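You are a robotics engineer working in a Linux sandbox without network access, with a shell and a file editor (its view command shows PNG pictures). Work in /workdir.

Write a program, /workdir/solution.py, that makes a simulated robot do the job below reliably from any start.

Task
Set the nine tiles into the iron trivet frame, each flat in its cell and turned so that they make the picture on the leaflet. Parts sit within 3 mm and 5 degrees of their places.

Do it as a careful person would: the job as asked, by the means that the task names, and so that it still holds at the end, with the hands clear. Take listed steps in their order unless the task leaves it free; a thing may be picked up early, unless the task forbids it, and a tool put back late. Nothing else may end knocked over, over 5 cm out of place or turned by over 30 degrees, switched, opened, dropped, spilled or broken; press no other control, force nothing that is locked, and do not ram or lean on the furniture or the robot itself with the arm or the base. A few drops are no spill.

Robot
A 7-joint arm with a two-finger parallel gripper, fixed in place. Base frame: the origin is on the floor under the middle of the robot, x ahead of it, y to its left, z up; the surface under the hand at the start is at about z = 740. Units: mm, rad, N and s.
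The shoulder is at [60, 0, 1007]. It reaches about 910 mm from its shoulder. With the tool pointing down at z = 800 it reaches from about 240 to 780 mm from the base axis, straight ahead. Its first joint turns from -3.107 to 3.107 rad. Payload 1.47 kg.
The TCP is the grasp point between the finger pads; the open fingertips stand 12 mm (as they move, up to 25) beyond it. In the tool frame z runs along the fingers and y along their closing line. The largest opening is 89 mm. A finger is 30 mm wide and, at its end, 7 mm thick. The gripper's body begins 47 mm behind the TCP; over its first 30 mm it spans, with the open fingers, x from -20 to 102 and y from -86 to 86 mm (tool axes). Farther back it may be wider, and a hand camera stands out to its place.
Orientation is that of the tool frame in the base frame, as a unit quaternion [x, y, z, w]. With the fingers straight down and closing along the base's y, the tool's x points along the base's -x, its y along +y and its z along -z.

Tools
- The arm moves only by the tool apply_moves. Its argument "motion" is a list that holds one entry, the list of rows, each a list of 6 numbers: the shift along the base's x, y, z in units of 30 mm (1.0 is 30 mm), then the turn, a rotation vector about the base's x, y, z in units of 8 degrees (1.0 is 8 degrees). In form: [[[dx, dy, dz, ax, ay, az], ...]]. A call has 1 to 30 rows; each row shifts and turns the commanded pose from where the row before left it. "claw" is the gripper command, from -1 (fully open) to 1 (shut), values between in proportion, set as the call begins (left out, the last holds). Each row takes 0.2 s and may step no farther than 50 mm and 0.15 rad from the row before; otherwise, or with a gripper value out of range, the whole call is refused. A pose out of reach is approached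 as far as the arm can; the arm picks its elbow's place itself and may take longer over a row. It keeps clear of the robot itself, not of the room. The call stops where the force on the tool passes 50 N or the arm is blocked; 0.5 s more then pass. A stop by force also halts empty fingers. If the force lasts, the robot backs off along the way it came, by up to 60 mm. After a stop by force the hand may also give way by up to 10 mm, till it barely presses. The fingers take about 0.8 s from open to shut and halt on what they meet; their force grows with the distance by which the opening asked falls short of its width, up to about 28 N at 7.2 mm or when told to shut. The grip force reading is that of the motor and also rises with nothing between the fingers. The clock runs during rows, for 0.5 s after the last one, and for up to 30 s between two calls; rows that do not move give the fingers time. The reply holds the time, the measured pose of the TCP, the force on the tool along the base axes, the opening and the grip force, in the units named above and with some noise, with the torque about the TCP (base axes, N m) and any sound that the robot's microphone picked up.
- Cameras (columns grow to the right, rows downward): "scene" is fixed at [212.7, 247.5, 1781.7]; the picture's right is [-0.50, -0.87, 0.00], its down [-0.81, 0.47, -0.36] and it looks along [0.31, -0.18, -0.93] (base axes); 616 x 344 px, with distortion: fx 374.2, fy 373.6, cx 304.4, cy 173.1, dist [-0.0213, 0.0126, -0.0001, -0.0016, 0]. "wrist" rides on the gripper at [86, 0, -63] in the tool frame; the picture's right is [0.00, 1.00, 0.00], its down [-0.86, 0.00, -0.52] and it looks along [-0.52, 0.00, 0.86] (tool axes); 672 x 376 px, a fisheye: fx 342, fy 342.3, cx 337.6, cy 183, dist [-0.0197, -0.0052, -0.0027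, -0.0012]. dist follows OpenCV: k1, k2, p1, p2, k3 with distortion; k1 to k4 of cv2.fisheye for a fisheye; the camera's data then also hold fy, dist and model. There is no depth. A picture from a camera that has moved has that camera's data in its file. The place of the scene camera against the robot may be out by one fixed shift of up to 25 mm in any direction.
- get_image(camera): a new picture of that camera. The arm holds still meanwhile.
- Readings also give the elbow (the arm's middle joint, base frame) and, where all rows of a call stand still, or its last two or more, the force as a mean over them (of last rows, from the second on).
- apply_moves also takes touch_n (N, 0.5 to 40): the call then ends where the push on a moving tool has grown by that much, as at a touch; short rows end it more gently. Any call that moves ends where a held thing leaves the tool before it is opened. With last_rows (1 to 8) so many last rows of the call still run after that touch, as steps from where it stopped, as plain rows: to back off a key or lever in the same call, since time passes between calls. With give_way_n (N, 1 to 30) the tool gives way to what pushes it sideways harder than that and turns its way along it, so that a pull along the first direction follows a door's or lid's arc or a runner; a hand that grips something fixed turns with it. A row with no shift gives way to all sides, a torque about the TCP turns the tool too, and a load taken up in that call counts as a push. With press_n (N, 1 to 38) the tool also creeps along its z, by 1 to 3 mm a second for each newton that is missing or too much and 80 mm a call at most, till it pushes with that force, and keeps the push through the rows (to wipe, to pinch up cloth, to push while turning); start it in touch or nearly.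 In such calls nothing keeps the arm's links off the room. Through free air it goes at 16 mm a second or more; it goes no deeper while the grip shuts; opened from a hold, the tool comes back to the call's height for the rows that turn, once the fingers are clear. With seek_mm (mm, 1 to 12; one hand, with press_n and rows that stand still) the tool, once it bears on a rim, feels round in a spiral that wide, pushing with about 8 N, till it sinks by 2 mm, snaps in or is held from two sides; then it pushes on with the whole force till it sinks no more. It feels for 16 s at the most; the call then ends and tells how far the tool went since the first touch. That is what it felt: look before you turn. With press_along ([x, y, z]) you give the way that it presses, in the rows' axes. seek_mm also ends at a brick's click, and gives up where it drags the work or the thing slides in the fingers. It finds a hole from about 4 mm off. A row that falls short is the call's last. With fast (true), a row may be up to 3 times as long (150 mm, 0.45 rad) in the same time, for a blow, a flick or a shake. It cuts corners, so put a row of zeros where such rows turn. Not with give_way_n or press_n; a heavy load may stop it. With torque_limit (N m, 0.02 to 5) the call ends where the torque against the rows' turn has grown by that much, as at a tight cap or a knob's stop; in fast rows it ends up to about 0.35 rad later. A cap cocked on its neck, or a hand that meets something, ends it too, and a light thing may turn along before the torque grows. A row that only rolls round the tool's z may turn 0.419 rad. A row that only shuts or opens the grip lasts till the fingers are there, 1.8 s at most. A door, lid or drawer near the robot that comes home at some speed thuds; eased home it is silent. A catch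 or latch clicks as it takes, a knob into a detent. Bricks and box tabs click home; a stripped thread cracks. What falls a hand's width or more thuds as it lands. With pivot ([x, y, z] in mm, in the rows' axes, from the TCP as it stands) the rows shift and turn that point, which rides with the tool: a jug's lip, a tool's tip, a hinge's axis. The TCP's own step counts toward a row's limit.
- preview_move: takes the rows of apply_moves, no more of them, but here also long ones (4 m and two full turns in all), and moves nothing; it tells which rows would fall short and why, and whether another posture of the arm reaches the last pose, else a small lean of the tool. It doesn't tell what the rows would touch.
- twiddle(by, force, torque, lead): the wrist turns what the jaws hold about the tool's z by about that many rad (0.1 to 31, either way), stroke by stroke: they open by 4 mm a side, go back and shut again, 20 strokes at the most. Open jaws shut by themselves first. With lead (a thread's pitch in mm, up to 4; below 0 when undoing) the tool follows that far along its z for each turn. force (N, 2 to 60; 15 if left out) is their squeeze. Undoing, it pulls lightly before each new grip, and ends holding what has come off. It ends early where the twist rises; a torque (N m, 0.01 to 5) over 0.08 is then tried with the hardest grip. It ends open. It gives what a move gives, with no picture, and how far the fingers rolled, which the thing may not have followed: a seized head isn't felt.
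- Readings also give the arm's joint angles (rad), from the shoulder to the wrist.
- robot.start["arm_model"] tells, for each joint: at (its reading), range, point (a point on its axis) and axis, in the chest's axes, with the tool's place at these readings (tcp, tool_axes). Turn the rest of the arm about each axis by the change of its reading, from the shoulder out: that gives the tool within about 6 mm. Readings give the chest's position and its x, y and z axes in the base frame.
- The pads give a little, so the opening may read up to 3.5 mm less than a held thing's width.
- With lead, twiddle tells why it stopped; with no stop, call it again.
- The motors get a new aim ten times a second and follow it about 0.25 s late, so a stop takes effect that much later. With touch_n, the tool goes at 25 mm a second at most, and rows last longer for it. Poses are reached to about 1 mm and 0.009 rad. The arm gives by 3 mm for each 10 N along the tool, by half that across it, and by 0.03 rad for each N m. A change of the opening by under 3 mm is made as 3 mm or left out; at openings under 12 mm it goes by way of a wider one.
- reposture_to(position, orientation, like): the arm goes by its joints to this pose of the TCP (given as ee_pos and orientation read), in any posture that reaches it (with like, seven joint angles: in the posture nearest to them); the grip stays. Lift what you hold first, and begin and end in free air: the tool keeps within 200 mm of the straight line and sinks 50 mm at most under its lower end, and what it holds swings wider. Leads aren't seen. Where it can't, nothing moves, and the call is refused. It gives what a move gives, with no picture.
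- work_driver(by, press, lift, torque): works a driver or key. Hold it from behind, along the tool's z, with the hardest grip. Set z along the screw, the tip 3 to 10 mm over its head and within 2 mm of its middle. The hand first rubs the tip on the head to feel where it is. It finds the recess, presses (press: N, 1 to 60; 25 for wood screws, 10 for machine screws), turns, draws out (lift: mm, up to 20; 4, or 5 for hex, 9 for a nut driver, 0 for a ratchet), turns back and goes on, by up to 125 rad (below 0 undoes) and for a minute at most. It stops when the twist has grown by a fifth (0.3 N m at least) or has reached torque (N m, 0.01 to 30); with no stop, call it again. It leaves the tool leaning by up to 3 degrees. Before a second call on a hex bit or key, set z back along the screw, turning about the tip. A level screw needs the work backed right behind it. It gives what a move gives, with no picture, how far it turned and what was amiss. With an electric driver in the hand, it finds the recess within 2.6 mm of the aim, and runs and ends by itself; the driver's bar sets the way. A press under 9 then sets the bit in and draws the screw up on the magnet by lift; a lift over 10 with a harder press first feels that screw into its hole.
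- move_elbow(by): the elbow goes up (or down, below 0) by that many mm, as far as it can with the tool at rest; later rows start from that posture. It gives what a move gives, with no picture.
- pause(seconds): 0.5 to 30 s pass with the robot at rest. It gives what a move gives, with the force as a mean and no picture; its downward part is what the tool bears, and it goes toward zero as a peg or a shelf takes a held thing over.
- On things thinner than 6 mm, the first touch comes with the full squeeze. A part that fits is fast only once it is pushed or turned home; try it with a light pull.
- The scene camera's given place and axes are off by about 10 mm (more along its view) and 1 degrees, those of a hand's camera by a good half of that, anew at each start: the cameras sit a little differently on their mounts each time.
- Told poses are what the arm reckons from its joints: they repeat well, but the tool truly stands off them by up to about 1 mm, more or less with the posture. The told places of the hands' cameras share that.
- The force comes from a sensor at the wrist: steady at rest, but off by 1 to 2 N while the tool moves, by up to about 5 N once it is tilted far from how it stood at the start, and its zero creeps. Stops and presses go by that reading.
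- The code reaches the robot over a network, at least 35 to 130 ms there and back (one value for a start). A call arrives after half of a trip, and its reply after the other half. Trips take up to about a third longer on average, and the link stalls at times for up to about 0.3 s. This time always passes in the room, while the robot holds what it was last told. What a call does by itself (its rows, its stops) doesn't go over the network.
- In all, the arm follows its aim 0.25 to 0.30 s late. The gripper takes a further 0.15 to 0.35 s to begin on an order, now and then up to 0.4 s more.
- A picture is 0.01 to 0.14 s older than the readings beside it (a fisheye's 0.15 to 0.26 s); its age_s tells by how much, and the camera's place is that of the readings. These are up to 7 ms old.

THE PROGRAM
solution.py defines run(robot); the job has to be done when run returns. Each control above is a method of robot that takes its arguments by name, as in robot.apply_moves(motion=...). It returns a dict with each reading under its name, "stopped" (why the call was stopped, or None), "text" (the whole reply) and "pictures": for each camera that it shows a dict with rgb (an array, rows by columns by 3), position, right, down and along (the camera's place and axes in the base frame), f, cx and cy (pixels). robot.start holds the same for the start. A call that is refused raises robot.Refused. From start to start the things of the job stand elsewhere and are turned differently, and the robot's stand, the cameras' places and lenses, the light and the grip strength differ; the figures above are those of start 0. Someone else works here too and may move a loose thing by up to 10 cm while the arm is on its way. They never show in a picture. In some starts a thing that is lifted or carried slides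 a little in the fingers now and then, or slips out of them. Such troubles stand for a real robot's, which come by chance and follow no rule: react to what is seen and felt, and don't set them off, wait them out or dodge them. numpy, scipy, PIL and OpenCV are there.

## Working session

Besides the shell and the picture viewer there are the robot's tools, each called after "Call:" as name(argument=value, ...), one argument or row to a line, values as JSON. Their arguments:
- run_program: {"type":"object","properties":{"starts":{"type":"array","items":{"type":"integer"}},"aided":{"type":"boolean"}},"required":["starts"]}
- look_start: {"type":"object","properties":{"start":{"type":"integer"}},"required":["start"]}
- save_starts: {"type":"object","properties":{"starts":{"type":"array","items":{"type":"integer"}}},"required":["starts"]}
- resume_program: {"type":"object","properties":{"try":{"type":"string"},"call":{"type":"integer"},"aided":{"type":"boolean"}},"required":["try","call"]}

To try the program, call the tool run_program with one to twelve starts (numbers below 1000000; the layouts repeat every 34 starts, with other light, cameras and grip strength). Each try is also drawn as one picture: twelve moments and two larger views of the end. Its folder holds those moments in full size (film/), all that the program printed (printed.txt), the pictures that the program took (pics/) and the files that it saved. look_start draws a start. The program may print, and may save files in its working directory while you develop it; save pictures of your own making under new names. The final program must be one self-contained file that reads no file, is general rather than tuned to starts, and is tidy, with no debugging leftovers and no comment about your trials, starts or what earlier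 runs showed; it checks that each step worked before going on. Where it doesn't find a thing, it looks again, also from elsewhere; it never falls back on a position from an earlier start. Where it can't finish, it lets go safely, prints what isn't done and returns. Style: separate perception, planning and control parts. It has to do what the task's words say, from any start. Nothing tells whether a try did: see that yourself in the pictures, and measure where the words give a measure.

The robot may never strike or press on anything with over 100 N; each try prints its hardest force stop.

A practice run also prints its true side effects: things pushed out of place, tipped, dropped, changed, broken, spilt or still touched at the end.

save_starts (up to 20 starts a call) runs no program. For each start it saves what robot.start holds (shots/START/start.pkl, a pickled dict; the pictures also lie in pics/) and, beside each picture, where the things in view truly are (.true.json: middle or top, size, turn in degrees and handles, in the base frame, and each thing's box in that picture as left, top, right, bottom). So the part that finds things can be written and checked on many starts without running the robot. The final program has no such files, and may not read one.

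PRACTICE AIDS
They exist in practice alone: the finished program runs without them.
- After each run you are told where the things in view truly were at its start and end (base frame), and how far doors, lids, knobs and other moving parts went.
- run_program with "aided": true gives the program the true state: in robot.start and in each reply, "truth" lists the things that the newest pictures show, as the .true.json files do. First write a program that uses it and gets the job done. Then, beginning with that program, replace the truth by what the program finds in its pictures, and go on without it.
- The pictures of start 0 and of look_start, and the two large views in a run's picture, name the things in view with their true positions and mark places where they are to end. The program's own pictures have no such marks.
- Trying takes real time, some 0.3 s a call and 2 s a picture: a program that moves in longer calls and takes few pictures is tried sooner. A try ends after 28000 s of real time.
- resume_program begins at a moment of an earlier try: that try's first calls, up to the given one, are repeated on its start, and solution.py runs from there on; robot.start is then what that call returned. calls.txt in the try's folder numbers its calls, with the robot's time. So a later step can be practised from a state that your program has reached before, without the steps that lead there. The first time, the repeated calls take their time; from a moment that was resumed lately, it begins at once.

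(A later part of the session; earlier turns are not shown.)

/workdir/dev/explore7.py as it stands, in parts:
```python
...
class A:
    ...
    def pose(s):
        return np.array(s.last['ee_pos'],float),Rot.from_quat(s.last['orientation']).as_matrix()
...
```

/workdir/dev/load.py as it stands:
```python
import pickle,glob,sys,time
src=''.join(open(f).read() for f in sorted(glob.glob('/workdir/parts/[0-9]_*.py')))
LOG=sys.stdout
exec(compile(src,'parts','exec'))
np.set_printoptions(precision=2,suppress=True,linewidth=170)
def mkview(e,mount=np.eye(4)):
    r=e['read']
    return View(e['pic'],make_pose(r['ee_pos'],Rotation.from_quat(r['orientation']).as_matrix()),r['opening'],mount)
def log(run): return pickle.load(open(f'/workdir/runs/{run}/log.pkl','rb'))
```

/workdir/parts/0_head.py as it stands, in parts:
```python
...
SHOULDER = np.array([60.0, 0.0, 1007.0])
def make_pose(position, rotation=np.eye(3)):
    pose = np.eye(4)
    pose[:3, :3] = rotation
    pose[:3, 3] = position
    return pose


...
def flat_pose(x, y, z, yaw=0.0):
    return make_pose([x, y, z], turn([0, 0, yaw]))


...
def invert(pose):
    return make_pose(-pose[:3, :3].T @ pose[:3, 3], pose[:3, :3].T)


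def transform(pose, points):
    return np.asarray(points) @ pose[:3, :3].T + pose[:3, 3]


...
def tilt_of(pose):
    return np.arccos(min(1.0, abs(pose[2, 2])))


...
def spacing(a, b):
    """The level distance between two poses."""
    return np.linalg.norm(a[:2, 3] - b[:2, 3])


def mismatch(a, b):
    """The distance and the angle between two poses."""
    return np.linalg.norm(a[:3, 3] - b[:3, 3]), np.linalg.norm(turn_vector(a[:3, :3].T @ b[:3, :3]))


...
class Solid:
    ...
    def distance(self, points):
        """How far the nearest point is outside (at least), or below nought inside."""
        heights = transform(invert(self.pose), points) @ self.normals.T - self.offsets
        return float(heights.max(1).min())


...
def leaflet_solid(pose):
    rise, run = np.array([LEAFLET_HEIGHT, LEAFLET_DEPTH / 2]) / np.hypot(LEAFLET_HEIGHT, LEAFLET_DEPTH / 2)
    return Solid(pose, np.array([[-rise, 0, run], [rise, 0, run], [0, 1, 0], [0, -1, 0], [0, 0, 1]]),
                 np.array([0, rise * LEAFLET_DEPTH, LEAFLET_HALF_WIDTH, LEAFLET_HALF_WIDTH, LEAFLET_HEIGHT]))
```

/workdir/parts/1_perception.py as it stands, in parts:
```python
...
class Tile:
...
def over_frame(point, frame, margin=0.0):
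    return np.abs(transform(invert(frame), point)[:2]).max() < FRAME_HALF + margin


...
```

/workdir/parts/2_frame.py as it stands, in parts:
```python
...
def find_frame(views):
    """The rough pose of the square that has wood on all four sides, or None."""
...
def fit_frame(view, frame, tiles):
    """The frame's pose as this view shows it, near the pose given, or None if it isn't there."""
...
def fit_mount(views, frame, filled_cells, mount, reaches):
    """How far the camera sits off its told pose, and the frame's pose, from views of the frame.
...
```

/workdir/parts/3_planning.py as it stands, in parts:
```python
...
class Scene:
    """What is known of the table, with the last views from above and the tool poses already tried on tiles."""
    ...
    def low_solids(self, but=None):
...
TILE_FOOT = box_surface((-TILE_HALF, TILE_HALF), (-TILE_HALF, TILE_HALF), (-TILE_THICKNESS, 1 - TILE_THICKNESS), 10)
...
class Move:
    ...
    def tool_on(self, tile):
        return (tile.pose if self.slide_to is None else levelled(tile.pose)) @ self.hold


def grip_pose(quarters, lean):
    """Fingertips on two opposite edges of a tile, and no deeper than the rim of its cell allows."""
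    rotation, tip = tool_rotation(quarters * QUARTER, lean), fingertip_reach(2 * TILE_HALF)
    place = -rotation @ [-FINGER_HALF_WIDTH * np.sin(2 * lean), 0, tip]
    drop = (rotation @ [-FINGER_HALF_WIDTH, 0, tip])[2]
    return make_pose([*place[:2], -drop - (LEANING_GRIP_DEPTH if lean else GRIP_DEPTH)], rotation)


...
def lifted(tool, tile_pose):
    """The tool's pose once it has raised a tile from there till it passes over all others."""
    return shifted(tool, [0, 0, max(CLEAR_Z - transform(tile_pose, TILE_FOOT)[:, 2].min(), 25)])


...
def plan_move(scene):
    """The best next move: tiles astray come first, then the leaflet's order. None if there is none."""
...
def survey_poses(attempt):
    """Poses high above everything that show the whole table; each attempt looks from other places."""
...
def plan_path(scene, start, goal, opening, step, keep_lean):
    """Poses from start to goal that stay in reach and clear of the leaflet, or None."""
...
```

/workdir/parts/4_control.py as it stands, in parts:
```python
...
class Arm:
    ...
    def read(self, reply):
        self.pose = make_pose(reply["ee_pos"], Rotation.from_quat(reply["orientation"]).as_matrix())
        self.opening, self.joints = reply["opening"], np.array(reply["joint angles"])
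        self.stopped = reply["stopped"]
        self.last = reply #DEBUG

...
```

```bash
    return hold_cost(scene, seat, grip, 2 * TILE_HALF) + 2 * (room_below(scene, seat @ grip, 2 * TILE_HALF) < -1)


def easy_grips(scene, tile):
    """From how many sides a tile can be taken upright and with ease."""
    return sum(grip_cost(scene, tile, grip_pose(quarters, 0)) < 1 for quarters in range(4))


def carries(scene, tile, lean):
    """The ways to take a tile at that lean straight to a cell, and to take it just to lay it aside."""
    strays = [other for other in scene.strays() if other is not tile]
    cells = [cell for cell in scene.empty_cells(tile.kind)
             if all(spacing(seat_pose(scene.frame, cell), stray.pose) > 75 for stray in strays)]
    for grip in (grip_pose(quarters, lean) for quarters in range(4)):
        cost = grip_cost(scene, tile, grip) + 4 * lean
        if cost == np.inf:
            continue
        if tile in scene.strays():
            yield Move(cost + 8, tile, grip)
        elif cells:
            yield Move(cost + (28 if easy_grips(scene, tile) >= 3 else 8), tile, grip)
        for cell, quarters in itertools.product(cells, range(4 if tile.kind == "sunflower" else 1)):
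            seat = seat_pose(scene.frame, cell) @ flat_pose(0, 0, 0, quarters * QUARTER)
            way = spacing(tile.pose, seat) / 300 + abs(wrap(yaw_of(seat) - yaw_of(tile.pose))) / 6
            yield Move(cost + way + seating_cost(scene, seat, grip) + (30 if lean else 0), tile, grip, cell, quarters)


def slides(scene, tile, goal, cost, leans, cell=None):
    """The ways to hold the hand while it slides a tile to that pose."""
    start = levelled(tile.pose)
    for yaw, lean in itertools.product(np.arange(0, 2 * np.pi - 0.1, QUARTER / (1 if cell else 3)), leans):
        hold = press_pose(yaw, lean)
        extra = 4 * lean + abs(wrap(yaw_of(start @ hold) - bearing_of(start))) / 10
        extra += hold_cost(scene, start, hold) + strain(scene, goal @ hold)
        yield Move(cost + extra, tile, hold, cell, slide_to=goal)


def nudges(scene, tile):
    """The ways to slide home a tile that lies nearly as it should in a cell."""
    for cell in scene.empty_cells(tile.kind):
        seat = Tile(tile.kind, levelled(seat_pose(scene.frame, cell))).pose_like(tile.pose)
        off, turned = spacing(tile.pose, seat), abs(wrap(yaw_of(tile.pose) - yaw_of(seat)))
        if off < 30 and turned < 0.7:
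            yield from slides(scene, tile, seat, off / 2 + 25 * turned - 4, LEANS[:1], cell)


def drags(scene, tile):
    """The ways to slide a tile that is hard to take along the table, to where it is easier."""
    solids = scene.low_solids(tile) + [leaflet_solid(scene.leaflet)]

    def room(pose):
        return min(solid.distance(transform(pose, TILE_FOOT)) for solid in solids)

    if tile in scene.strays() or easy_grips(scene, tile):
        return
    least, goals = min(room(tile.pose), 5) - 0.5, []
    for way in compass(12):
        path = (shifted(tile.pose, [*(distance * way), 0]) for distance in range(5, 151, 5))
        for goal in list(itertools.takewhile(lambda pose: room(pose) > least, path))[4::5]:
            moved = Tile(tile.kind, goal)
            after = replace(scene, loose=[moved if other is tile else other for other in scene.loose])
            cost = min(grip_cost(after, moved, grip_pose(quarters, 0)) for quarters in range(4))
            goals.append((min(cost, 10 + (goal[0, 3] - tile.pose[0, 3]) / 20) + spacing(goal, tile.pose) / 50, goal))
    if goals:
        cost, goal = min(goals, key=lambda entry: entry[0])
        yield from slides(scene, tile, goal, 12 + cost, LEANS[::2])


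def plan_move(scene):
    """The best next move: tiles astray come first, then the leaflet's order. None if there is none."""
    def least_cost():
        return min((move.cost for move in moves), default=np.inf)

    kind = next(kind for kind in KINDS if scene.empty_cells(kind))
    for tiles in (scene.strays(), [tile for tile in scene.loose if tile.kind == kind]):
        moves = [move for tile in tiles for move in [*nudges(scene, tile), *carries(scene, tile, 0)]]
        for lean in LEANS[1:]:
            if least_cost() > 8 + 4 * lean:
                moves += [move for tile in tiles for move in carries(scene, tile, lean)]
        if least_cost() > 14:
            moves += [move for tile in tiles for move in drags(scene, tile)]
        if least_cost() < np.inf:
            return min(moves, key=lambda move: move.cost)
    return None


def plan_lay_down(scene, grip, near):
    """A bare place on the table near a pose, where a held tile can be taken again from any side. Or None."""
    places = [(SHOULDER[:2] + radius * np.array([np.cos(bearing), np.sin(bearing)]), bearing)
              for radius in np.arange(380, 681, 30) for bearing in np.radians(np.arange(-48, 49, 3))]
    wanted = SHOULDER[:2] + (near[:2, 3] - SHOULDER[:2]) * (1 + tilt_of(grip))
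    for place, bearing in sorted(places, key=lambda entry: np.linalg.norm(entry[0] - wanted)):
        pose = flat_pose(*place, LYING_Z, bearing - yaw_of(grip))
        middle = pose[None, :3, 3]
        if (min(solid.distance(middle) for solid in scene.low_solids()) > 60
                and leaflet_solid(scene.leaflet).distance(middle) > 110
                and strain(scene, pose @ grip) < 1 and is_bare(scene.views, place)):
            return pose
    return None


# ---- Viewpoints and paths ---------------------------------------------------

def survey_poses(attempt):
    """Poses high above everything that show the whole table; each attempt looks from other places."""
    radius, offset = [(450, 0), (520, 14), (400, -14)][attempt % 3]
    stops = [(-34, 0, 30), (-26, 80, 50), (0, 80, 50), (0, 0, 30), (34, 0, 30), (26, 80, 50)]
    poses = []
    for bearing, farther, lean in stops:
        bearing = np.radians(bearing + offset)
        place = SHOULDER[:2] + (radius + farther) * np.array([np.cos(bearing), np.sin(bearing)])
        poses.append(make_pose([*place, SURVEY_Z], tool_rotation(bearing, np.radians(lean))))
    return poses


def drawn_back(pose, distance):
    """The pose moved that far toward the robot, but not too near to it."""
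    return shifted(pose, [-np.clip(pose[0, 3] - 340, 0, distance), 0, 0])


def viewpoints(scene, wanted):
    """The wanted poses, each drawn back as far as it takes to have room, or left out."""
    for pose in wanted:
        options = (drawn_back(pose, distance) for distance in (0, 20, 40, 70, 100, 150))
        yield from itertools.islice((option for option in options if strain(scene, option, FULL_OPENING) < 2), 1)


def frame_viewpoints(scene, spins_and_heights):
    """Poses over the frame's middle; each is given by the hand's turn in quarters and a height over the rim."""
    return viewpoints(scene, [scene.frame @ make_pose([0, 0, height], tool_rotation(quarters * QUARTER))
                              for quarters, height in spins_and_heights])


def search_viewpoints(scene, tool):
    """Poses that show the table round that pose of the tool, first as it stands and then from other sides."""
    rotations = [tool[:3, :3]] + [tool_rotation(bearing_of(tool) + spin) for spin in (1.7, 0, -1.7)]
    return viewpoints(scene, [make_pose([*tool[:2, 3], SEARCH_Z], rotation) for rotation in rotations])


def blend(start, goal, step, angle_step=0.12):
    """Poses in a straight line to the goal; the hand turns the way that its last joint allows."""
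    def numbers(pose):
        swing = turn_vector(tool_rotation(yaw_of(pose)).T @ pose[:3, :3])
        return np.r_[pose[:3, 3], bearing_of(pose) + wrap(yaw_of(pose) - bearing_of(pose)), swing]

    first, last = numbers(start), numbers(goal)
    count = int(np.ceil(max(np.linalg.norm((last - first)[:3]) / step,
                            (abs(last[3] - first[3]) + np.linalg.norm((last - first)[4:])) / angle_step, 1)))
    rows = np.linspace(first, last, count + 1)[1:]
    return [make_pose(row[:3], tool_rotation(row[3]) @ turn(row[4:])) for row in rows]


def plan_path(scene, start, goal, opening, step, keep_lean):
    """Poses from start to goal that stay in reach and clear of the leaflet, or None."""
    def via(pose, distance):
        pose = drawn_back(pose, distance)
        return pose if keep_lean or not distance else make_pose(pose[:3, 3], tool_rotation(yaw_of(pose)))

    enough = min([25] + [room_to_leaflet(scene, pose, opening)[0] - 1 for pose in (start, goal)])
    best, best_room = None, 0.0
    for out, back in sorted(itertools.product((0, 60, 120, 200), repeat=2), key=sum):
        corners = [start, via(start, out), via(goal, back), goal]
        path = [pose for a, b in zip(corners, corners[1:]) if not np.allclose(a, b)
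                for pose in blend(a, b, step)] or [goal]
        room = np.inf
        for pose in path[::-2]:
            room = min(room, room_to_leaflet(scene, pose, opening)[0])
            if room <= best_room:
                break
        if room > best_room:
            best, best_room = path, room
        if best_room >= max(enough, 2):
            break
    return best
E
cat > parts/4_control.py <<'E'


# =============================================================================
# Control
# =============================================================================

ROW_MM = 30.0
ROW_RAD = np.radians(8.0)
MOST_ROWS = 30
SETTLING_ROWS = 3
TOUCH_N = 3.0
PRESS_N = 5.0


class Trouble(Exception):
    """A step did not work out; the job takes stock and goes on."""


class Arm:
    """The robot's controls in terms of poses. `aim` is the pose that was last commanded."""

    def __init__(self, robot):
        self.robot = robot
        self.read(robot.start)
        self.aim = self.pose

    def read(self, reply):
        self.pose = make_pose(reply["ee_pos"], Rotation.from_quat(reply["orientation"]).as_matrix())
        self.opening, self.joints = reply["opening"], np.array(reply["joint angles"])
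        self.stopped = reply["stopped"]
        self.last = reply #DEBUG

    def call(self, control, **arguments):
        try:
            self.read(control(**arguments))
        except self.robot.Refused as refusal:
            raise Trouble(f"a move was refused: {refusal}") from refusal

    def holds_tile(self):
        return abs(self.opening - 2 * TILE_HALF) < 4.5

    def picture(self):
        return self.robot.get_image(camera="wrist")["pictures"]["wrist"]

    def send(self, poses, opening=None, **options):
        """Step through these poses, as far as the arm gets before it is stopped."""
        floor = min(TABLE_Z - (6.0 if options else 0.0), lowest_point(self.aim, self.opening) - 0.1)
        if min(lowest_point(pose, self.opening) for pose in poses) < floor:
            raise Trouble("a move would have run into the table")
        if opening is not None:
            options["claw"] = float(np.clip(1 - 2 * opening / FULL_OPENING, -1, 1))
        for first in range(0, len(poses), MOST_ROWS):
            part = poses[first:first + MOST_ROWS]
            rows = [np.r_[(b[:3, 3] - a[:3, 3]) / ROW_MM, turn_vector(b[:3, :3] @ a[:3, :3].T) / ROW_RAD].tolist()
                    for a, b in zip([self.aim] + part, part)]
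            self.call(self.robot.apply_moves, motion=[rows], **options)
            print('   move', len(rows), options, 'to', brief(part[-1]), 'err', (self.pose[:3, 3] - part[-1][:3, 3]).round(1), np.degrees(turn_vector(self.pose[:3, :3] @ part[-1][:3, :3].T)).round(1), 'q', self.joints.round(2), 'o', self.opening, 'F', self.last['ft_force'], 't', self.last['t'], self.stopped or '', file=LOG) #DEBUG
            self.track(part[-1])
            if self.stopped:
                return

    def track(self, wanted):
        """Keep the aim in step with the robot's own, which moves when a call presses or ends early."""
        off, turned = mismatch(self.pose, wanted)
        if not self.stopped and off < 2.5 and turned < 0.02:
            self.aim = shifted(wanted, 0.25 * (self.pose[:3, 3] - wanted[:3, 3]))
        elif spacing(self.pose, wanted) < 2 and turned < 0.02:
            self.aim = at_height(wanted, self.pose[2, 3])
        else:
            self.aim = self.pose
        if off > 15 or turned > 0.1:
            self.stopped = self.stopped or "the arm fell short"

    def move(self, poses, opening=None, settle=False):
        """Go through free air; with `settle` the arm is at rest for a picture afterward."""
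        self.send(poses + poses[-1:] * (SETTLING_ROWS if settle else 0), opening)
        if self.stopped:
            raise Trouble(self.stopped)

    def rise(self, distance, settle=False):
        self.move(blend(self.aim, shifted(self.aim, [0, 0, distance]), 12), settle=settle)

    def feel_down(self, goal, before, beyond):
        """Go over the goal and down till a touch, slowly from `before` above it to `beyond` below it.

        Returns how far above the goal the tool has come to rest.
        """
        above, slow = at_height(goal, self.aim[2, 3]), shifted(goal, [0, 0, before])
        self.send(blend(self.aim, above, 5, 0.04) + blend(above, slow, 10)
                  + blend(slow, shifted(goal, [0, 0, -beyond]), 1.0), touch_n=TOUCH_N)
        return self.pose[2, 3] - goal[2, 3]

    def rub(self, poses):
        """Step through these poses while pressing down lightly."""
        self.send([self.aim] * 2 + poses + poses[-1:] * 2, press_n=PRESS_N, press_along=[0, 0, -1])

    def set_fingers(self, opening):
        self.send([self.aim] * 2, opening)

    def reposture(self, pose):
        """Go by the joints to a pose high above the table, and end with the elbow upright."""
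        self.call(self.robot.reposture_to, position=pose[:3, 3].tolist(), like=solve_arm(pose).tolist(),
                  orientation=Rotation.from_matrix(pose[:3, :3]).as_quat().tolist())
        print('   reposture', brief(self.pose), self.joints, self.stopped, file=LOG) #DEBUG
        self.track(pose)
E
cat > parts/5_job.py <<'E'


# =============================================================================
# The job
# =============================================================================

MOST_STEPS = 90
MOST_SURVEYS = 12


class GiveUp(Exception):
    """The job can't be finished."""


class Job:
    """`held` is the tile in the hand, in the tool's axes; `lost_at` is where the tool was at the last setback."""

    def __init__(self, arm):
        self.arm = arm
        self.mount = np.eye(4)
        self.scene = None
        self.held = None
        self.lost_at = None
        self.frame_in_doubt = True
        self.surveys = 0
        self.shots = [] #DEBUG

    def work(self):
        for _ in range(MOST_STEPS):
            try:
                if self.lost_at is not None:
                    self.recover()
                elif self.frame_in_doubt:
                    self.survey()
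                elif self.scene.empty_cells():
                    self.step()
                elif self.check_all():
                    return
            except Trouble as trouble:
                print("Setback:", trouble)
                print("TROUBLE", trouble, file=LOG) #DEBUG
                self.lost_at = self.arm.aim
        raise GiveUp("too many steps went wrong")

    def step(self):
        """Bring one tile nearer to its place."""
        if abs(self.arm.joints[2]) > 1.1:
            self.go_aloft(survey_poses(0)[3])
        move = plan_move(self.scene)
        if move is None:
            self.survey()
            return
        print('PLAN', move.tile.kind, brief(move.tile.pose), 'hold', brief(move.hold), move.cell, 'cost %.1f' % move.cost, '' if move.slide_to is None else 'SLIDE ' + brief(move.slide_to), file=LOG) #DEBUG
        try:
            if move.slide_to is not None:
                self.slide(move)
            else:
                self.carry(move)
        finally:
            self.scene.tried.append(move.tool_on(move.tile))

    # ---- Getting about and looking ------------------------------------------

    def travel(self, goal, opening=None, settle=True):
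        holding = self.held is not None
        path = plan_path(self.scene, self.arm.aim, goal, opening or self.arm.opening, 25 if holding else 35, holding)
        if path is None:
            raise Trouble("there is no clear way")
        self.arm.move(path, opening, settle)

    def go_aloft(self, pose):
        """Leave the table for a pose above everything on it, and set the elbow upright."""
        start = self.arm.aim
        if self.scene is None:
            self.arm.send(blend(start, at_height(start, max(start[2, 3], SURVEY_Z)), 35), FULL_OPENING)
        else:
            self.travel(pose, FULL_OPENING, settle=False)
        self.arm.reposture(pose)

    def look(self):
        picture = self.arm.picture()
        self.shots.append(dict(pic=dict(picture), read={k: v for k, v in self.arm.last.items() if k not in ('pictures', 'arm_model')}, mount=self.mount)) #DEBUG
        print('  picture', len(self.shots) - 1, file=LOG) #DEBUG
        return View(picture, self.arm.pose, self.arm.opening, self.mount)

    def look_round(self, middle, half):
        """Take a picture, and note and return the loose tiles in a square round that point."""
        tiles = find_tiles(self.look(), middle, half, self.scene.frame, self.scene.leaflet, free=True)
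        print('  seen', [(tile.kind, brief(tile.pose), round(tile.score, 2)) for tile in tiles], file=LOG) #DEBUG
        tiles = [steadied(tile) for tile in tiles]
        self.scene.note(tiles)
        return [tile for tile in tiles if tile in self.scene.loose]

    def survey(self):
        """Find the frame, the leaflet and the loose tiles from high above."""
        if self.surveys == MOST_SURVEYS:
            raise GiveUp("what is needed can't be found or reached")
        poses, views = survey_poses(self.surveys), []
        self.surveys += 1
        self.go_aloft(poses[0])
        for pose in poses:
            self.arm.move(blend(self.arm.aim, pose, 40), settle=True)
            views.append(self.look())
        frame = find_frame(views)
        if frame is None:
            raise Trouble("the frame isn't in sight")
        if self.frame_in_doubt or spacing(frame, self.scene.frame) > 8:
            self.calibrate(views, frame)
        for view in views:
            view.set_mount(self.mount)
        scene = self.scene
        leaflet = find_leaflet(views, scene.frame)
        scene.leaflet = scene.leaflet if leaflet is None else leaflet
        scene.views, scene.loose = views, []
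        scene.note(distinct([tile for view in views
                             for tile in find_tiles(view, [*MAP_MIDDLE, LYING_Z], 600, scene.frame, scene.leaflet)]))
        print('SURVEY frame', brief(scene.frame), 'leaflet', brief(scene.leaflet), len(scene.loose), [(tile.kind, brief(tile.pose), round(tile.score, 2)) for tile in scene.loose], file=LOG) #DEBUG

    def calibrate(self, views, frame):
        """Learn from the frame's outline how the camera sits on the hand and just where the frame stands."""
        self.frame_in_doubt = True
        filled = self.scene.filled if self.scene else set()
        mount, frame, _ = fit_mount(views, frame, filled, self.mount, (20, 10, 6))
        leaflet = find_leaflet(views, frame)
        if leaflet is None:
            raise Trouble("the leaflet isn't in sight")
        self.scene = Scene(frame, leaflet, views, filled)
        close_views = []
        for pose in frame_viewpoints(self.scene, [(1, 120), (1, 60), (0, 100), (-1, 60), (-1, 120)]):
            self.travel(pose)
            close_views.append(self.look())
        if len(close_views) < 3:
            raise Trouble("the frame is out of reach")
        mount, frame, share = fit_mount(close_views, frame, filled, mount, (20, 10, 5, 3))
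        if share < 0.8:
            raise Trouble("the views of the frame don't agree")
        self.mount, self.scene.frame, self.frame_in_doubt = mount, frame, False

    # ---- Moving a tile ------------------------------------------------------

    def approach(self, move):
        """Go over the tile of a move and return it as it shows from there."""
        tile = move.tile
        self.travel(lifted(move.tool_on(tile), tile.pose), OPEN_WIDTH)
        for seen in self.look_round(tile.pose[:3, 3], 70):
            if seen.lies_like(tile.kind, tile.pose, 25, 0.6):
                seen.pose = seen.pose_like(tile.pose)
                return seen
        self.scene.loose = [other for other in self.scene.loose if other is not tile]
        raise Trouble(f"a {tile.kind} tile isn't where it was")

    def carry(self, move):
        """Take a tile by its edges to its cell or aside, unless it lies so that another plan is better."""
        arm, tile = self.arm, self.approach(move)
        if grip_cost(self.scene, tile, move.hold) > move.cost + 3:
            return
        tool = move.tool_on(tile)
        above = lifted(tool, tile.pose)
        if np.any(np.greater(mismatch(arm.aim, above), (6, 0.1))):
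            self.travel(above, settle=False)
        if arm.feel_down(tool, 6, 0) > 2.5:
            raise Trouble("the fingers met something on the way to a tile")
        arm.set_fingers(0)
        self.scene.loose.remove(tile)
        if not arm.holds_tile():
            raise Trouble("the fingers missed the tile")
        self.held = Tile(tile.kind, invert(move.hold))
        arm.rise(above[2, 3] - arm.aim[2, 3])
        self.check_hold()
        if move.cell is None:
            self.lay_down()
        else:
            self.seat(move.cell, move.quarters)

    def check_hold(self):
        if not self.arm.holds_tile():
            raise Trouble("the tile has slipped out")

    def carry_over(self, place, settle=True):
        self.travel(lifted(place @ invert(self.held.pose), place), settle=settle)
        self.check_hold()

    def measure_held(self):
        """Measure how the tile lies in the hand; returns the view, or None if it can't be made out."""
        view = self.look()
        tile = find_held_tile(view, self.held.kind, self.arm.pose @ self.held.pose)
        if tile is None:
            return None
        self.held = Tile(tile.kind, invert(self.arm.pose) @ tile.pose)
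        return view

    def look_at_held(self):
        """Measure the held tile, if need be in other light; returns the view from the present pose."""
        view, start = self.measure_held(), self.arm.aim
        if view is not None:
            return view
        self.travel(drawn_back(start, 60) @ flat_pose(0, 0, 0, np.copysign(0.6, -self.arm.joints[6])))
        if self.measure_held() is None:
            raise Trouble("the tile in the hand can't be made out")
        self.travel(start)
        return self.look()

    def seat(self, cell, quarters):
        """Carry the held tile over its cell, line it up by sight, lower it and let go."""
        arm, scene = self.arm, self.scene
        turned = flat_pose(0, 0, 0, quarters * QUARTER)
        seat = levelled(seat_pose(scene.frame, cell)) @ turned
        for _ in range(4):
            self.carry_over(seat)
            view = self.look_at_held()
            in_sight = [Tile(self.held.kind, arm.pose @ self.held.pose)] + seated_tiles(scene.frame, scene.filled)
            frame = fit_frame(view, scene.frame, in_sight)
            if frame is None:
                self.frame_in_doubt = True
                raise Trouble("the frame isn't where it was")
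            seat = levelled(seat_pose(frame, cell)) @ turned
            goal = seat @ invert(self.held.pose)
            if spacing(goal, arm.pose) > 6 or mismatch(goal, arm.pose)[1] > 0.07:
                continue
            height = arm.feel_down(goal, 8, 2)
            print('  down at %.1f' % height, file=LOG) #DEBUG
            if height < 8 or not arm.holds_tile():
                self.let_go()
                self.check_cell(cell)
                return
            arm.rise(20)
        raise Trouble("the tile can't be lined up with its cell")

    def lay_down(self):
        """Set the held tile on a bare part of the table."""
        self.measure_held()
        kind, grip = self.held.kind, invert(self.held.pose)
        place = plan_lay_down(self.scene, grip, self.arm.pose)
        if place is None:
            raise GiveUp("there is no bare place for a tile")
        self.carry_over(place, settle=False)
        self.arm.feel_down(place @ grip, 12, 4)
        self.check_hold()
        self.let_go()
        self.scene.note([Tile(kind, place)])

    def let_go(self):
        self.arm.set_fingers(OPEN_WIDTH)
        self.held = None
        self.arm.rise(45, settle=True)

    def slide(self, move):
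        """Press on a tile's face and slide it along the table, or home if it rests on the walls of its cell."""
        arm, tile = self.arm, self.approach(move)
        if move.cell is not None:
            self.check_cells([move.cell])
            if move.cell in self.scene.filled:
                return
        start = move.tool_on(tile)
        self.travel(lifted(start, tile.pose), settle=False)
        arm.set_fingers(SLIDE_WIDTH)
        height = arm.feel_down(start, 8, 6)
        print('  face at %.1f' % height, file=LOG) #DEBUG
        self.scene.forget(tile.pose)
        if not -5 < height < 10:
            raise Trouble("the fingertips didn't meet the tile's face")
        end = at_height(move.slide_to @ move.hold, arm.aim[2, 3])
        circle = [shifted(end, [*(1.5 * way), 0]) for way in compass(8)]
        arm.rub(blend(arm.aim, end, 4) if move.cell is None else blend(arm.aim, end, 1.5, 0.03) + circle + [end])
        arm.rise(20)
        self.let_go()
        if move.cell is None:
            self.scene.note([Tile(tile.kind, move.slide_to)])
        else:
            self.check_cell(move.cell)

    # ---- Checking and recovering --------------------------------------------

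    def check_cells(self, cells):
        """Look at these cells from the present pose; returns those in which no tile could be made out."""
        scene, view = self.scene, self.look()
        frame = fit_frame(view, scene.frame, seated_tiles(scene.frame, scene.filled | set(cells)))
        if frame is None:
            return set(cells)
        unseen = set()
        for cell in cells:
            seat = seat_pose(frame, cell)
            tile = fit_tile(view, kind_for(cell), seat, True, (3.0, 2.0, 1.0, 0.4))
            print('  CHECK', cell, '%.2f' % tile.score, brief(invert(seat) @ tile.pose), is_seated(tile, seat), file=LOG) #DEBUG
            if tile.score < SURE_SCORE:
                unseen.add(cell)
            elif is_seated(tile, seat):
                scene.filled.add(cell)
                scene.forget(seat)
            else:
                scene.filled.discard(cell)
                scene.note([Tile(tile.kind, scene.frame @ invert(frame) @ tile.pose, tile.score)])
        return unseen

    def check_cell(self, cell):
        """See whether a tile that was just let go lies in its cell, if need be from higher up too."""
        if not self.check_cells([cell]):
            return
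        for pose in viewpoints(self.scene, [shifted(self.arm.aim, [0, 0, 60])]):
            self.travel(pose, FULL_OPENING)
        if self.check_cells([cell]):
            raise Trouble("a tile doesn't show in its cell")

    def check_all(self):
        """Look over the finished picture; each tile has to be seen to lie right."""
        doubtful = set(CELLS)
        for pose in frame_viewpoints(self.scene, [(1, 105), (-1, 105), (0, 105), (1, 70), (-1, 70)]):
            self.travel(pose, FULL_OPENING)
            doubtful = self.check_cells(sorted(doubtful)) | (doubtful - self.scene.filled)
            if not doubtful:
                return True
        self.scene.filled -= doubtful
        return False

    def recover(self):
        """Come clear of the work, lay down what is still held, and look for what is lost, near by and then all over."""
        arm, place, self.lost_at = self.arm, self.lost_at, None
        if self.held is None or not arm.holds_tile():
            self.held = None
            arm.set_fingers(OPEN_WIDTH)
        clear = shifted(arm.aim, [0, 0, max(0, CLEAR_Z + 15 - lowest_point(arm.aim, arm.opening))])
        arm.send(blend(arm.aim, clear, 12) + blend(clear, drawn_back(clear, 20), 20) * SETTLING_ROWS)
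        if self.held is not None:
            self.lay_down()
        if self.frame_in_doubt:
            return
        for pose in search_viewpoints(self.scene, place):
            self.travel(pose, FULL_OPENING)
            self.look_round([*place[:2, 3], LYING_Z], 170)
            if not self.scene.lacks_tiles():
                return
        self.survey()

    def finish(self):
        """Set down what is held on whatever lies below, take the hand clear and tell what is left to do."""
        arm = self.arm
        try:
            if self.held is not None and arm.holds_tile():
                arm.feel_down(shifted(arm.aim, [0, 0, LYING_Z - (arm.aim @ self.held.pose)[2, 3]]), 30, 0)
                self.let_go()
            self.held = None
            if self.scene is not None:
                arm.rise(max(0, CLEAR_Z - lowest_point(arm.aim, arm.opening)))
                self.travel(survey_poses(0)[3], FULL_OPENING, settle=False)
        except Trouble as trouble:
            print("The hand could not go all the way back:", trouble)
        empty = self.scene.empty_cells() if self.scene else CELLS
        if empty:
            print("Not done:", ", ".join(f"{kind_for(cell)} tile in cell {cell}" for cell in empty))
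        else:
            print("All nine tiles lie in their cells.")


def run(robot):
    job = Job(Arm(robot))
    try:
        job.work()
    except GiveUp as reason:
        print("Giving up:", reason)
    except Exception: traceback.print_exc(file=LOG); print('CRASH', traceback.format_exc()[-600:]) #DEBUG
    job.finish()
    pickle.dump(job.shots, open('log.pkl', 'wb')) #DEBUG
E
python dev/build.py; python -m pyflakes solution.py 2>&1 | head; ls dev/t1[0-2].py; head -50 dev/t12.py; cat shots/2/pics/*scene*.true.json | python -c "
import json,sys
for t in json.load(sys.stdin)['things']: print(t['name'],t['centre'],t['size'],t['yaw'])"
```

```text
1526 lines
python3.13: No module named pyflakes
dev/t10.py
dev/t11.py
dev/t12.py
exec(open('/workdir/dev/load.py').read())
L=log('008_start0');V=[mkview(e,L[12]['mount']) for e in L[:6]]
print(brief(find_leaflet(V,find_frame(V))))
M=pickle.load(open('dev/mounts.pkl','rb'))
for s in [7,18,23,26]:
    V=[mkview(e,M[s]) for e in log(f'007_start{s}')[:3]];print(brief(find_leaflet(V,find_frame(V))))
print([solve_arm(p) is not None for k in range(3) for p in survey_poses(k)])
sunflower tile [460.0, 252.0, 745.0] [50.0, 50.0, 11.0] -75.0
petal tile [514.0, -369.0, 745.0] [50.0, 50.0, 11.0] -65.0
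petal tile [602.0, 91.0, 745.0] [50.0, 50.0, 11.0] 32.0
petal tile [532.0, -251.0, 745.0] [50.0, 50.0, 11.0] -98.0
petal tile [615.0, 260.0, 745.0] [50.0, 50.0, 11.0] 74.0
leaf tile [400.0, 117.0, 745.0] [50.0, 50.0, 11.0] -6.0
leaf tile [635.0, -285.0, 745.0] [50.0, 50.0, 11.0] -90.0
leaf tile [474.0, -487.0, 745.0] [50.0, 50.0, 11.0] 116.0
leaf tile [631.0, -396.0, 745.0] [50.0, 50.0, 11.0] 122.0
iron trivet frame [555.0, -100.0, 751.0] [213.0, 213.0, 23.0] -90.0
```

```bash
cd /workdir && sed -i 's/ + blend(clear, drawn_back(clear, 20), 20) \* SETTLING_ROWS)/ + blend(clear, drawn_back(clear, 20), 20))/' parts/5_job.py && cat dev/t11.py; python - <<'E'
import json,glob
for s in range(34):
    L=[t for f in glob.glob(f'/workdir/shots/{s}/pics/*.true.json') for t in json.load(open(f))['things']]
    print(s,[(t['centre'],t['yaw']) for t in L if t['name']=='leaflet'][:1],[(t['centre']) for t in L if 'frame' in t['name']][:1],len({tuple(t['centre']) for t in L if 'tile' in t['name']}))
E
```

```text
exec(open('/workdir/dev/load.py').read())
M=pickle.load(open('dev/mounts.pkl','rb'))
FRAME_HALF=90.45
def fit(v,F):
    for reach in (6,3,2):
        o=trace_outline(v,F,reach)
        f=lambda x:np.r_[o.errors(invert(v.pose)@F@small_pose(x))*np.where(o.points[:,2]<0,.001,1),x*[.2,.2,.2,50,50,50]]
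        F=F@small_pose(least_squares(f,np.zeros(6),loss='soft_l1',f_scale=.3,x_scale='jac').x)
    return F
rows=[]
for s in (5,12,18):
    E=[e for e in log(f'007_start{s}') if 'frame' in e];c=E[0]['frame']['centre'];row=[]
    for i in (0,1,5):
        v=mkview(E[i],M[s]);F=fit(v,flat_pose(c[0],c[1],763))
        if i==5: F=F@flat_pose(0,0,0,np.pi)
        eye=transform(invert(F),v.pose[:3,3]);print(s,i,eye)
        g=plane_grid(40,.125)+[-62*(1 if i<5 else -1),62 if i else 0,0]
        col=v.sample(transform(F,g))[0];col=np.clip(col/np.percentile(col,60)*150,0,255).astype(np.uint8)
        for t in (-90.45,-82,-27.3,27.3,82,90.45):
            a=int((t-g[0,0,0])*8);b=int((t-g[0,0,1])*8)
            if 0<=a<640: col[::12,a]=(0,255,0)
            if 0<=b<640: col[b,::12]=(0,255,0)
        row.append(col)
    rows.append(np.hstack(row))
cv2.imwrite('dev/a.png',np.vstack(rows[:2])[...,::-1])
0 [([813.0, -125.0, 873.0], -90.0)] [[555.0, 0.0, 751.0]] 9
1 [] [[555.0, -100.0, 751.0]] 9
2 [] [[555.0, -100.0, 751.0]] 9
3 [] [[655.0, 0.0, 751.0]] 9
4 [] [] 9
5 [] [[555.0, 0.0, 751.0]] 9
6 [] [] 9
7 [] [] 9
8 [] [[555.0, 50.0, 751.0]] 9
9 [] [] 9
10 [] [] 9
11 [] [[655.0, 50.0, 751.0]] 9
12 [] [[605.0, 0.0, 751.0]] 9
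13 [] [[655.0, -50.0, 751.0]] 9
14 [([838.0, 56.0, 873.0], -101.0)] [[555.0, 100.0, 751.0]] 9
15 [] [] 9
16 [] [] 9
17 [] [[655.0, 0.0, 751.0]] 9
18 [] [[555.0, 50.0, 751.0]] 9
19 [] [[605.0, -50.0, 751.0]] 9
20 [] [[605.0, 100.0, 751.0]] 9
21 [] [] 9
22 [] [[655.0, 50.0, 751.0]] 9
23 [] [[705.0, -100.0, 751.0]] 9
24 [] [[605.0, 50.0, 751.0]] 9
25 [] [[655.0, 50.0, 751.0]] 9
26 [] [[705.0, -50.0, 751.0]] 9
27 [] [[655.0, 50.0, 751.0]] 9
28 [] [] 9
29 [] [[705.0, 50.0, 751.0]] 9
30 [] [[655.0, 50.0, 751.0]] 9
31 [] [] 9
32 [] [[655.0, 50.0, 751.0]] 9
33 [] [[605.0, -100.0, 751.0]] 9
```

```bash
cd /workdir && cat > dev/t15.py <<'E'
exec(open('/workdir/dev/load.py').read())
for run in ['008_start0']+[f'009_start{s}' for s in range(1,7)]:
    L=log(run); print('==',run)
    V=[mkview(e) for e in L[:6]]
    fr=find_frame(V); m,fr,_=fit_mount(V,fr,set(),np.eye(4),(20,10,6))
    n=next(i for i,e in enumerate(L) if not np.allclose(e['mount'],np.eye(4)))
    C=[mkview(e) for e in L[6:n]]
    m,fr,sh=fit_mount(C,fr,set(),m,(20,10,5,3)); print(sh,'diff',mismatch(m,L[n]['mount']))
    if run in('009_start3','009_start6','009_start1'):
        for i,e in enumerate(L[n:45]):
            v=mkview(e,m)
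            if over_frame(v.tool[:3,3],fr) and v.tool[2,3]<830:
                print(i+n,transform(invert(fr),v.pose[:3,3]).round(0),end='')
                fit_frame(v,fr,[Tile('leaf',v.tool@invert(grip_pose(0,0)))] if abs(v.opening-50)<3 else [])
E
python dev/t15.py 2>&1 | grep -v ^peak | cut -c1-170
```

```text
== 008_start0
mount [ 1.36  4.04 10.03] [0.04 0.03 0.08] frame [553.9   2.2 763. ] [ 0.02  0.01 -0.14] [132, 98, 168, 168, 135, 112] [0.17 0.71]
mount [0.63 3.92 8.49] [0.3  0.21 0.12] frame [556.   1. 763.] [ 0.01 -0.01 -0.1 ] [126, 78, 125, 78, 124] [0.1  0.25]
1.0 diff (np.float64(0.0007351798169286454), np.float64(3.048332562340022e-06))
== 009_start1
mount [5.5  3.76 9.22] [-0.11  0.38  0.2 ] frame [ 554.5 -100.1  763. ] [-0.    0.   -0.13] [152, 93, 76, 168, 129, 41] [0.18 1.68]
mount [5.88 3.65 8.81] [-0.08  0.55  0.12] frame [ 554.4 -100.9  763. ] [0.02 0.   0.15] [125, 78, 115, 80, 123] [0.14 0.35]
1.0 diff (np.float64(0.0011177012603315372), np.float64(6.344166937633681e-06))
12 [ 78.  -7. 109.]  frame fit [ 0.38  0.   -0.1 ] [0.01 0.05 0.09] [77. 12.] 90
15 [ 23.  -7. 108.]  frame fit [ 0.23  0.31 -0.07] [-0.04  0.02  0.04] [48. 15.] 63
18 [  5. 133. 109.]  frame fit [-0.13  0.19  0.22] [-0.03 -0.01  0.05] [39. 42.] 85
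22 [-97.  -6. 102.]  frame fit [ 0.05  0.25 -0.63] [ 0.02 -0.05 -0.04] [39. 53.] 94
24 [-54. -35. 118.]  frame fit [ 0.05 -0.27  0.01] [0.01 0.01 0.08] [44. 49.] 93
25 [  -7. -135.  108.]  frame fit [-0.38 -0.71 -0.09] [0.04 0.01 0.06] [35. 43.] 85
28 [132.  -6. 109.]  frame fit [ 0.57 -0.34  0.34] [-0.07  0.07 -0.17] [45. 43.] 90
31 [133.  48. 110.]  frame fit [ 0.93 -0.33  0.34] [-0.1   0.04  0.02] [62. 38.] 108
34 [ -61. -135.  109.]  frame fit [-0.02 -0.94 -0.01] [ 0.08 -0.01  0.03] [34. 57.] 95
37 [  49. -134.  109.]  frame fit [-0.09 -1.23  0.55] [0.06 0.07 0.08] [39. 66.] 108
40 [-51. 133. 109.]  frame fit [0.01 0.47 0.46] [-0.12  0.02  0.09] [35. 62.] 104
== 009_start2
mount [-0.02  3.67 -8.63] [-0.11  0.08  0.41] frame [554.4 -98.8 763. ] [-0.    0.01 -1.04] [133, 83, 88, 168, 111, 22] [0.22 1.89]
mount [-0.89  4.64 -8.51] [-0.01  0.37  0.26] frame [554.3 -99.2 763. ] [-0.01 -0.    0.26] [132, 97, 109, 86, 127] [0.13 0.4 ]
1.0 diff (np.float64(0.003750195551804568), np.float64(1.125442013621456e-05))
== 009_start3
mount [-0.63  4.66 -7.33] [ 0.26 -0.13 -0.39] frame [653.2  -1.9 763. ] [0.02 0.   0.05] [168, 103, 168, 168, 168, 93] [0.14 0.64]
mount [-2.35  3.99 -7.88] [ 0.32 -0.22 -0.04] frame [654.6  -1.5 763. ] [-0.02 -0.01 -0.44] [127, 89, 113, 109, 144] [0.12 0.3 ]
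1.0 diff (np.float64(0.0015826437433690682), np.float64(7.427470726656991e-06))
12 [ 87.   2. 123.]  frame fit [-0.    0.08  0.18] [ 0.02  0.03 -0.01] [72. 32.] 104
18 [ -3. 140. 123.]  frame fit [-0.24 -0.22  0.2 ] [-0.04 -0.03  0.03] [54. 40.] 98
21 [ 32.   1. 123.]  frame fit [ 0.1  -0.54  0.23] [-0.04  0.02 -0.03] [50. 17.] 67
24 [ 86. -54. 123.]  frame fit [ 0.39 -0.16 -0.11] [-0.09  0.05 -0.03] [65. 51.] 116
30 [142.   0. 123.]  frame fit [0.54 0.33 0.18] [-0.05  0.1  -0.25] [40. 56.] 99
33 [ -53. -142.  123.]  frame fit [ 0.4  -0.74  0.2 ] [ 0.08  0.06 -0.01] [51. 69.] 123
36 [ 53. 140. 123.]  frame fit [-0.04  0.54 -0.11] [-0.01 -0.05 -0.01] [51. 56.] 109
39 [142. -54. 123.]  frame fit [ 0.24 -0.01 -1.4 ] [-0.07  0.8  -0.23] [37. 32.] 116
44 [  57. -144.  123.]  frame fit [ 1.03  0.58 -1.49] [ 0.4  -0.12  0.07] [35. 56.] 112
== 009_start4
mount [ 3.98 -6.    2.24] [-0.14 -0.12  0.06] frame [703.8  -2.3 763. ] [ 0.02 -0.01 -0.03] [168, 135, 168, 168, 168, 144] [0.15 0.62]
mount [ 1.16 -7.92  1.22] [-0.09  0.09  0.01] frame [705.7  -1.4 763. ] [-0.01 -0.02  0.07] [146, 114, 148, 112, 168] [0.16 0.44]
1.0 diff (np.float64(0.08996367016952228), np.float64(0.0003166774699448542))
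== 009_start5
mount [ 0.78  4.99 -1.08] [-0.73 -0.33  0.39] frame [554.    1.3 763. ] [ 0.02  0.01 -0.35] [131, 60, 123, 168, 134, 59] [0.23 2.72]
mount [-1.06  4.09 -3.09] [-0.48  0.08  0.07] frame [556.3   0.8 763. ] [-0.   -0.02  0.35] [126, 86, 113, 81, 126] [0.13 0.28]
1.0 diff (np.float64(0.0022981791746838594), np.float64(8.091683636738696e-06))
== 009_start6
mount [-0.51 -0.56  3.06] [-0.37 -0.57  0.49] frame [652.4 -51.5 763. ] [ 0.01  0.   -0.02] [168, 126, 168, 168, 167, 83] [0.12 0.3 ]
mount [-3.27 -2.27  2.8 ] [-0.52 -0.3  -0.07] frame [654.  -50.1 763. ] [-0.02  0.02  0.64] [126, 89, 118, 94, 130] [0.13 0.39]
1.0 diff (np.float64(0.0005561363167257815), np.float64(3.531169709230693e-06))
12 [ 85.   4. 112.]  frame fit [ 0.14 -0.22  0.06] [-0.02  0.1  -0.  ] [82. 22.] 104
15 [   2. -141.  110.]  frame fit [-0.59 -0.48  0.25] [ 0.01 -0.02  0.04] [19. 47.] 73
18 [ -4. 143. 111.]  frame fit [ 0.47  0.32 -0.26] [-0.05 -0.01 -0.03] [41. 49.] 91
21 [ 30.   5. 111.]  frame fit [ 0.03  0.15 -0.1 ] [-0.03  0.06 -0.01] [53. 18.] 71
24 [141.   5. 110.]  frame fit [ 0.44 -0.55  0.  ] [-0.03  0.03 -0.07] [48. 25.] 86
27 [ -53. -140.  111.]  frame fit [-0.43 -0.35  0.31] [ 0.05 -0.04  0.03] [18. 67.] 88
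30 [-61. 144. 111.]  frame fit [0.91 1.42 0.22] [-0.08  0.05  0.48] [35. 62.] 104
33 [ 56. -31. 110.]  frame fit [ 0.67 -4.52  0.33] [-0.04  0.    0.31] [18. 31.] 51
36 [140. -50. 111.]  frame fit [-0.45 -0.79 -1.07] [-0.16  0.68 -0.39] [56. 21.] 93
41 [141. -51. 111.]  frame fit [-0.85 -0.72 -1.  ] [-0.18  0.43 -0.2 ] [56. 17.] 95
```

```bash
cd /workdir && cat > dev/t16.py <<'E'
exec(open('/workdir/dev/load.py').read())
rng=np.random.default_rng(int(sys.argv[1]))
cfg=[((555,-100),(711,-125,4.2)),((655,0),(817,-115,2)),((705,0),(905,75,-14)),((555,0),(716,-125,0)),((555,100),(743,74,-11)),((705,-100),(860,-60,8))]
res=[]
for k in range(int(sys.argv[2])):
    f,l=cfg[k%len(cfg)]
    sc=Scene(flat_pose(*f,763),flat_pose(l[0],l[1],740,np.radians(l[2])),[],{(0,0)})
    while True:
        p=flat_pose(rng.uniform(400,900),rng.uniform(-450,450),751,rng.uniform(-np.pi,np.pi))
        d=min(s.distance(transform(p,TILE_FOOT)) for s in sc.low_solids()+[leaflet_solid(sc.leaflet)])
        loc=transform(invert(sc.leaflet),p[:3,3])
        if 0<d<30 and spacing(p,make_pose(SHOULDER))<850 and loc[0]<60: break
    t=Tile('petal',p); sc.loose=[t]; seq=[]; t0=time.time()
    for j in range(4):
        m=plan_move(sc)
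        if m is None: seq.append('NONE'); break
        tool=m.tool_on(m.tile); sc.tried.append(tool)
        ok=plan_path(sc,survey_poses(0)[3],lifted(tool,m.tile.pose),60,35,False) is not None
        if m.slide_to is not None:
            seq.append('drag(%.0f,lean %.0f,c %.0f,%s)'%(spacing(m.slide_to,m.tile.pose),np.degrees(tilt_of(m.hold)),m.cost,ok)); sc.loose=[Tile('petal',m.slide_to)]
        else:
            seq.append('%s(lean %.0f,c %.0f,%s)'%('cell' if m.cell else 'aside',np.degrees(tilt_of(m.hold)),m.cost,ok)); break
    print(k,f,p[:2,3].round(0),'d %.0f'%d,'leaflet',loc[:2].round(0),seq,'%.1fs'%(time.time()-t0))
E
python dev/t16.py 0 60
```

```text
0 (555, -100) [579.  64.] d 24 leaflet [-118.  199.] ['cell(lean 0,c 1,True)'] 0.1s
1 (655, 0) [ 697. -146.] d 11 leaflet [-121.  -27.] ['cell(lean 0,c 2,True)'] 0.1s
2 (705, 0) [572. -63.] d 13 leaflet [-290. -214.] ['cell(lean 0,c 1,True)'] 0.1s
3 (555, 0) [ 681. -217.] d 8 leaflet [-35. -92.] ['aside(lean 35,c 14,True)'] 0.6s
4 (555, 100) [436.  -0.] d 2 leaflet [-287. -131.] ['cell(lean 0,c 3,True)'] 0.0s
5 (705, -100) [756.  62.] d 21 leaflet [-86. 135.] ['cell(lean 0,c 1,True)'] 0.1s
6 (555, -100) [ 437. -228.] d 13 leaflet [-281.  -83.] ['cell(lean 0,c 1,True)'] 0.1s
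7 (655, 0) [ 696. -144.] d 15 leaflet [-122.  -24.] ['cell(lean 0,c 0,True)'] 0.1s
8 (705, 0) [ 834. -166.] d 9 leaflet [ -10. -251.] ['drag(100,lean 45,c 19,True)', 'cell(lean 0,c 1,True)'] 1.3s
9 (555, 0) [706. 148.] d 28 leaflet [-10. 273.] ['cell(lean 0,c 5,True)'] 0.0s
10 (555, 100) [403. 199.] d 28 leaflet [-358.   58.] ['cell(lean 0,c 1,True)'] 0.1s
11 (705, -100) [ 558. -111.] d 14 leaflet [-306.   -8.] ['cell(lean 0,c 1,True)'] 0.0s
12 (555, -100) [ 405. -187.] d 25 leaflet [-310.  -39.] ['cell(lean 0,c 1,True)'] 0.1s
13 (655, 0) [826. 135.] d 12 leaflet [ 18. 250.] ['drag(100,lean 45,c 26,True)', 'cell(lean 0,c 1,True)'] 1.2s
14 (705, 0) [878. 195.] d 22 leaflet [-55. 110.] ['NONE'] 1.2s
15 (555, 0) [683. 131.] d 16 leaflet [-33. 256.] ['cell(lean 0,c 5,True)'] 0.0s
16 (555, 100) [524. 245.] d 13 leaflet [-248.  126.] ['cell(lean 0,c 0,True)'] 0.0s
17 (705, -100) [ 696. -264.] d 21 leaflet [-191. -179.] ['cell(lean 0,c 1,True)'] 0.1s
18 (555, -100) [ 586. -260.] d 18 leaflet [-134. -125.] ['cell(lean 0,c 1,True)'] 0.1s
19 (655, 0) [620. 141.] d 9 leaflet [-188.  263.] ['cell(lean 0,c 2,True)'] 0.0s
20 (705, 0) [753. 163.] d 28 leaflet [-169.   48.] ['cell(lean 0,c 1,True)'] 0.1s
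21 (555, 0) [ 713. -381.] d 18 leaflet [  -3. -256.] ['drag(100,lean 45,c 21,True)', 'cell(lean 0,c 1,True)'] 1.4s
22 (555, 100) [814. 320.] d 9 leaflet [ 23. 255.] ['NONE'] 1.2s
23 (705, -100) [ 825. -188.] d 2 leaflet [ -52. -122.] ['aside(lean 35,c 10,True)'] 0.1s
24 (555, -100) [ 425. -210.] d 15 leaflet [-292.  -64.] ['cell(lean 0,c 1,True)'] 0.1s
25 (655, 0) [ 772. -269.] d 15 leaflet [ -50. -152.] ['aside(lean 45,c 13,True)'] 0.2s
26 (705, 0) [ 554. -113.] d 29 leaflet [-295. -268.] ['cell(lean 0,c 1,True)'] 0.1s
27 (555, 0) [ 649. -152.] d 27 leaflet [-67. -27.] ['cell(lean 0,c 4,True)'] 0.1s
28 (555, 100) [441. -37.] d 14 leaflet [-276. -167.] ['cell(lean 0,c 1,True)'] 0.1s
29 (705, -100) [ 584. -236.] d 20 leaflet [-298. -136.] ['cell(lean 0,c 1,True)'] 0.1s
30 (555, -100) [ 426. -250.] d 29 leaflet [-293. -103.] ['cell(lean 0,c 1,True)'] 0.1s
31 (655, 0) [568. 150.] d 25 leaflet [-239.  273.] ['cell(lean 0,c 1,True)'] 0.1s
32 (705, 0) [666. 163.] d 21 leaflet [-253.   27.] ['cell(lean 0,c 1,True)'] 0.1s
33 (555, 0) [612. 161.] d 24 leaflet [-104.  286.] ['cell(lean 0,c 1,True)'] 0.1s
34 (555, 100) [629. 241.] d 16 leaflet [-143.  142.] ['cell(lean 0,c 1,True)'] 0.1s
35 (705, -100) [ 562. -199.] d 25 leaflet [-314.  -96.] ['cell(lean 0,c 1,True)'] 0.1s
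36 (555, -100) [ 522. -244.] d 9 leaflet [-197. -105.] ['cell(lean 0,c 1,True)'] 0.0s
37 (655, 0) [ 695. -133.] d 6 leaflet [-123.  -13.] ['cell(lean 0,c 4,True)'] 0.0s
38 (705, 0) [539.  42.] d 27 leaflet [-347. -120.] ['cell(lean 0,c 1,True)'] 0.1s
39 (555, 0) [431.  53.] d 6 leaflet [-285.  178.] ['drag(25,lean 0,c 13,True)', 'cell(lean 0,c 0,True)'] 0.5s
40 (555, 100) [704.  26.] d 2 leaflet [-29. -54.] ['cell(lean 0,c 7,True)'] 0.0s
41 (705, -100) [551. -38.] d 22 leaflet [-303.   64.] ['cell(lean 0,c 1,True)'] 0.1s
42 (555, -100) [630.  41.] d 20 leaflet [-68. 171.] ['cell(lean 0,c 8,True)'] 0.0s
43 (655, 0) [ 754. -126.] d 3 leaflet [-64.  -9.] ['cell(lean 0,c 10,True)'] 0.1s
44 (705, 0) [539.  16.] d 23 leaflet [-341. -145.] ['cell(lean 0,c 1,True)'] 0.1s
45 (555, 0) [439. 112.] d 9 leaflet [-277.  237.] ['cell(lean 0,c 1,True)'] 0.0s
46 (555, 100) [ 667. -153.] d 12 leaflet [ -31. -237.] ['cell(lean 0,c 6,True)'] 0.0s
47 (705, -100) [ 718. -271.] d 29 leaflet [-170. -189.] ['cell(lean 0,c 1,True)'] 0.1s
48 (555, -100) [ 675. -370.] d 27 leaflet [ -53. -242.] ['cell(lean 0,c 4,True)'] 0.0s
49 (655, 0) [548. 120.] d 0 leaflet [-261.  244.] ['cell(lean 0,c 0,True)'] 0.1s
50 (705, 0) [ 635. -125.] d 5 leaflet [-213. -260.] ['cell(lean 0,c 1,True)'] 0.0s
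51 (555, 0) [433. 106.] d 2 leaflet [-283.  231.] ['cell(lean 0,c 1,True)'] 0.1s
52 (555, 100) [582. -45.] d 11 leaflet [-136. -147.] ['cell(lean 0,c 0,True)'] 0.0s
53 (705, -100) [782. 166.] d 17 leaflet [-46. 234.] ['aside(lean 45,c 12,True)'] 0.3s
54 (555, -100) [ 473. -231.] d 7 leaflet [-245.  -89.] ['cell(lean 0,c 3,True)'] 0.0s
55 (655, 0) [ 515. -133.] d 24 leaflet [-302.   -7.] ['cell(lean 0,c 1,True)'] 0.1s
56 (705, 0) [711. 155.] d 13 leaflet [-208.   31.] ['cell(lean 0,c 1,True)'] 0.1s
57 (555, 0) [408. -70.] d 25 leaflet [-308.   55.] ['cell(lean 0,c 1,True)'] 0.1s
58 (555, 100) [ 715. -182.] d 11 leaflet [  22. -256.] ['cell(lean 0,c 12,True)'] 0.2s
59 (705, -100) [ 846. -219.] d 7 leaflet [ -35. -155.] ['aside(lean 45,c 14,True)'] 0.2s
```

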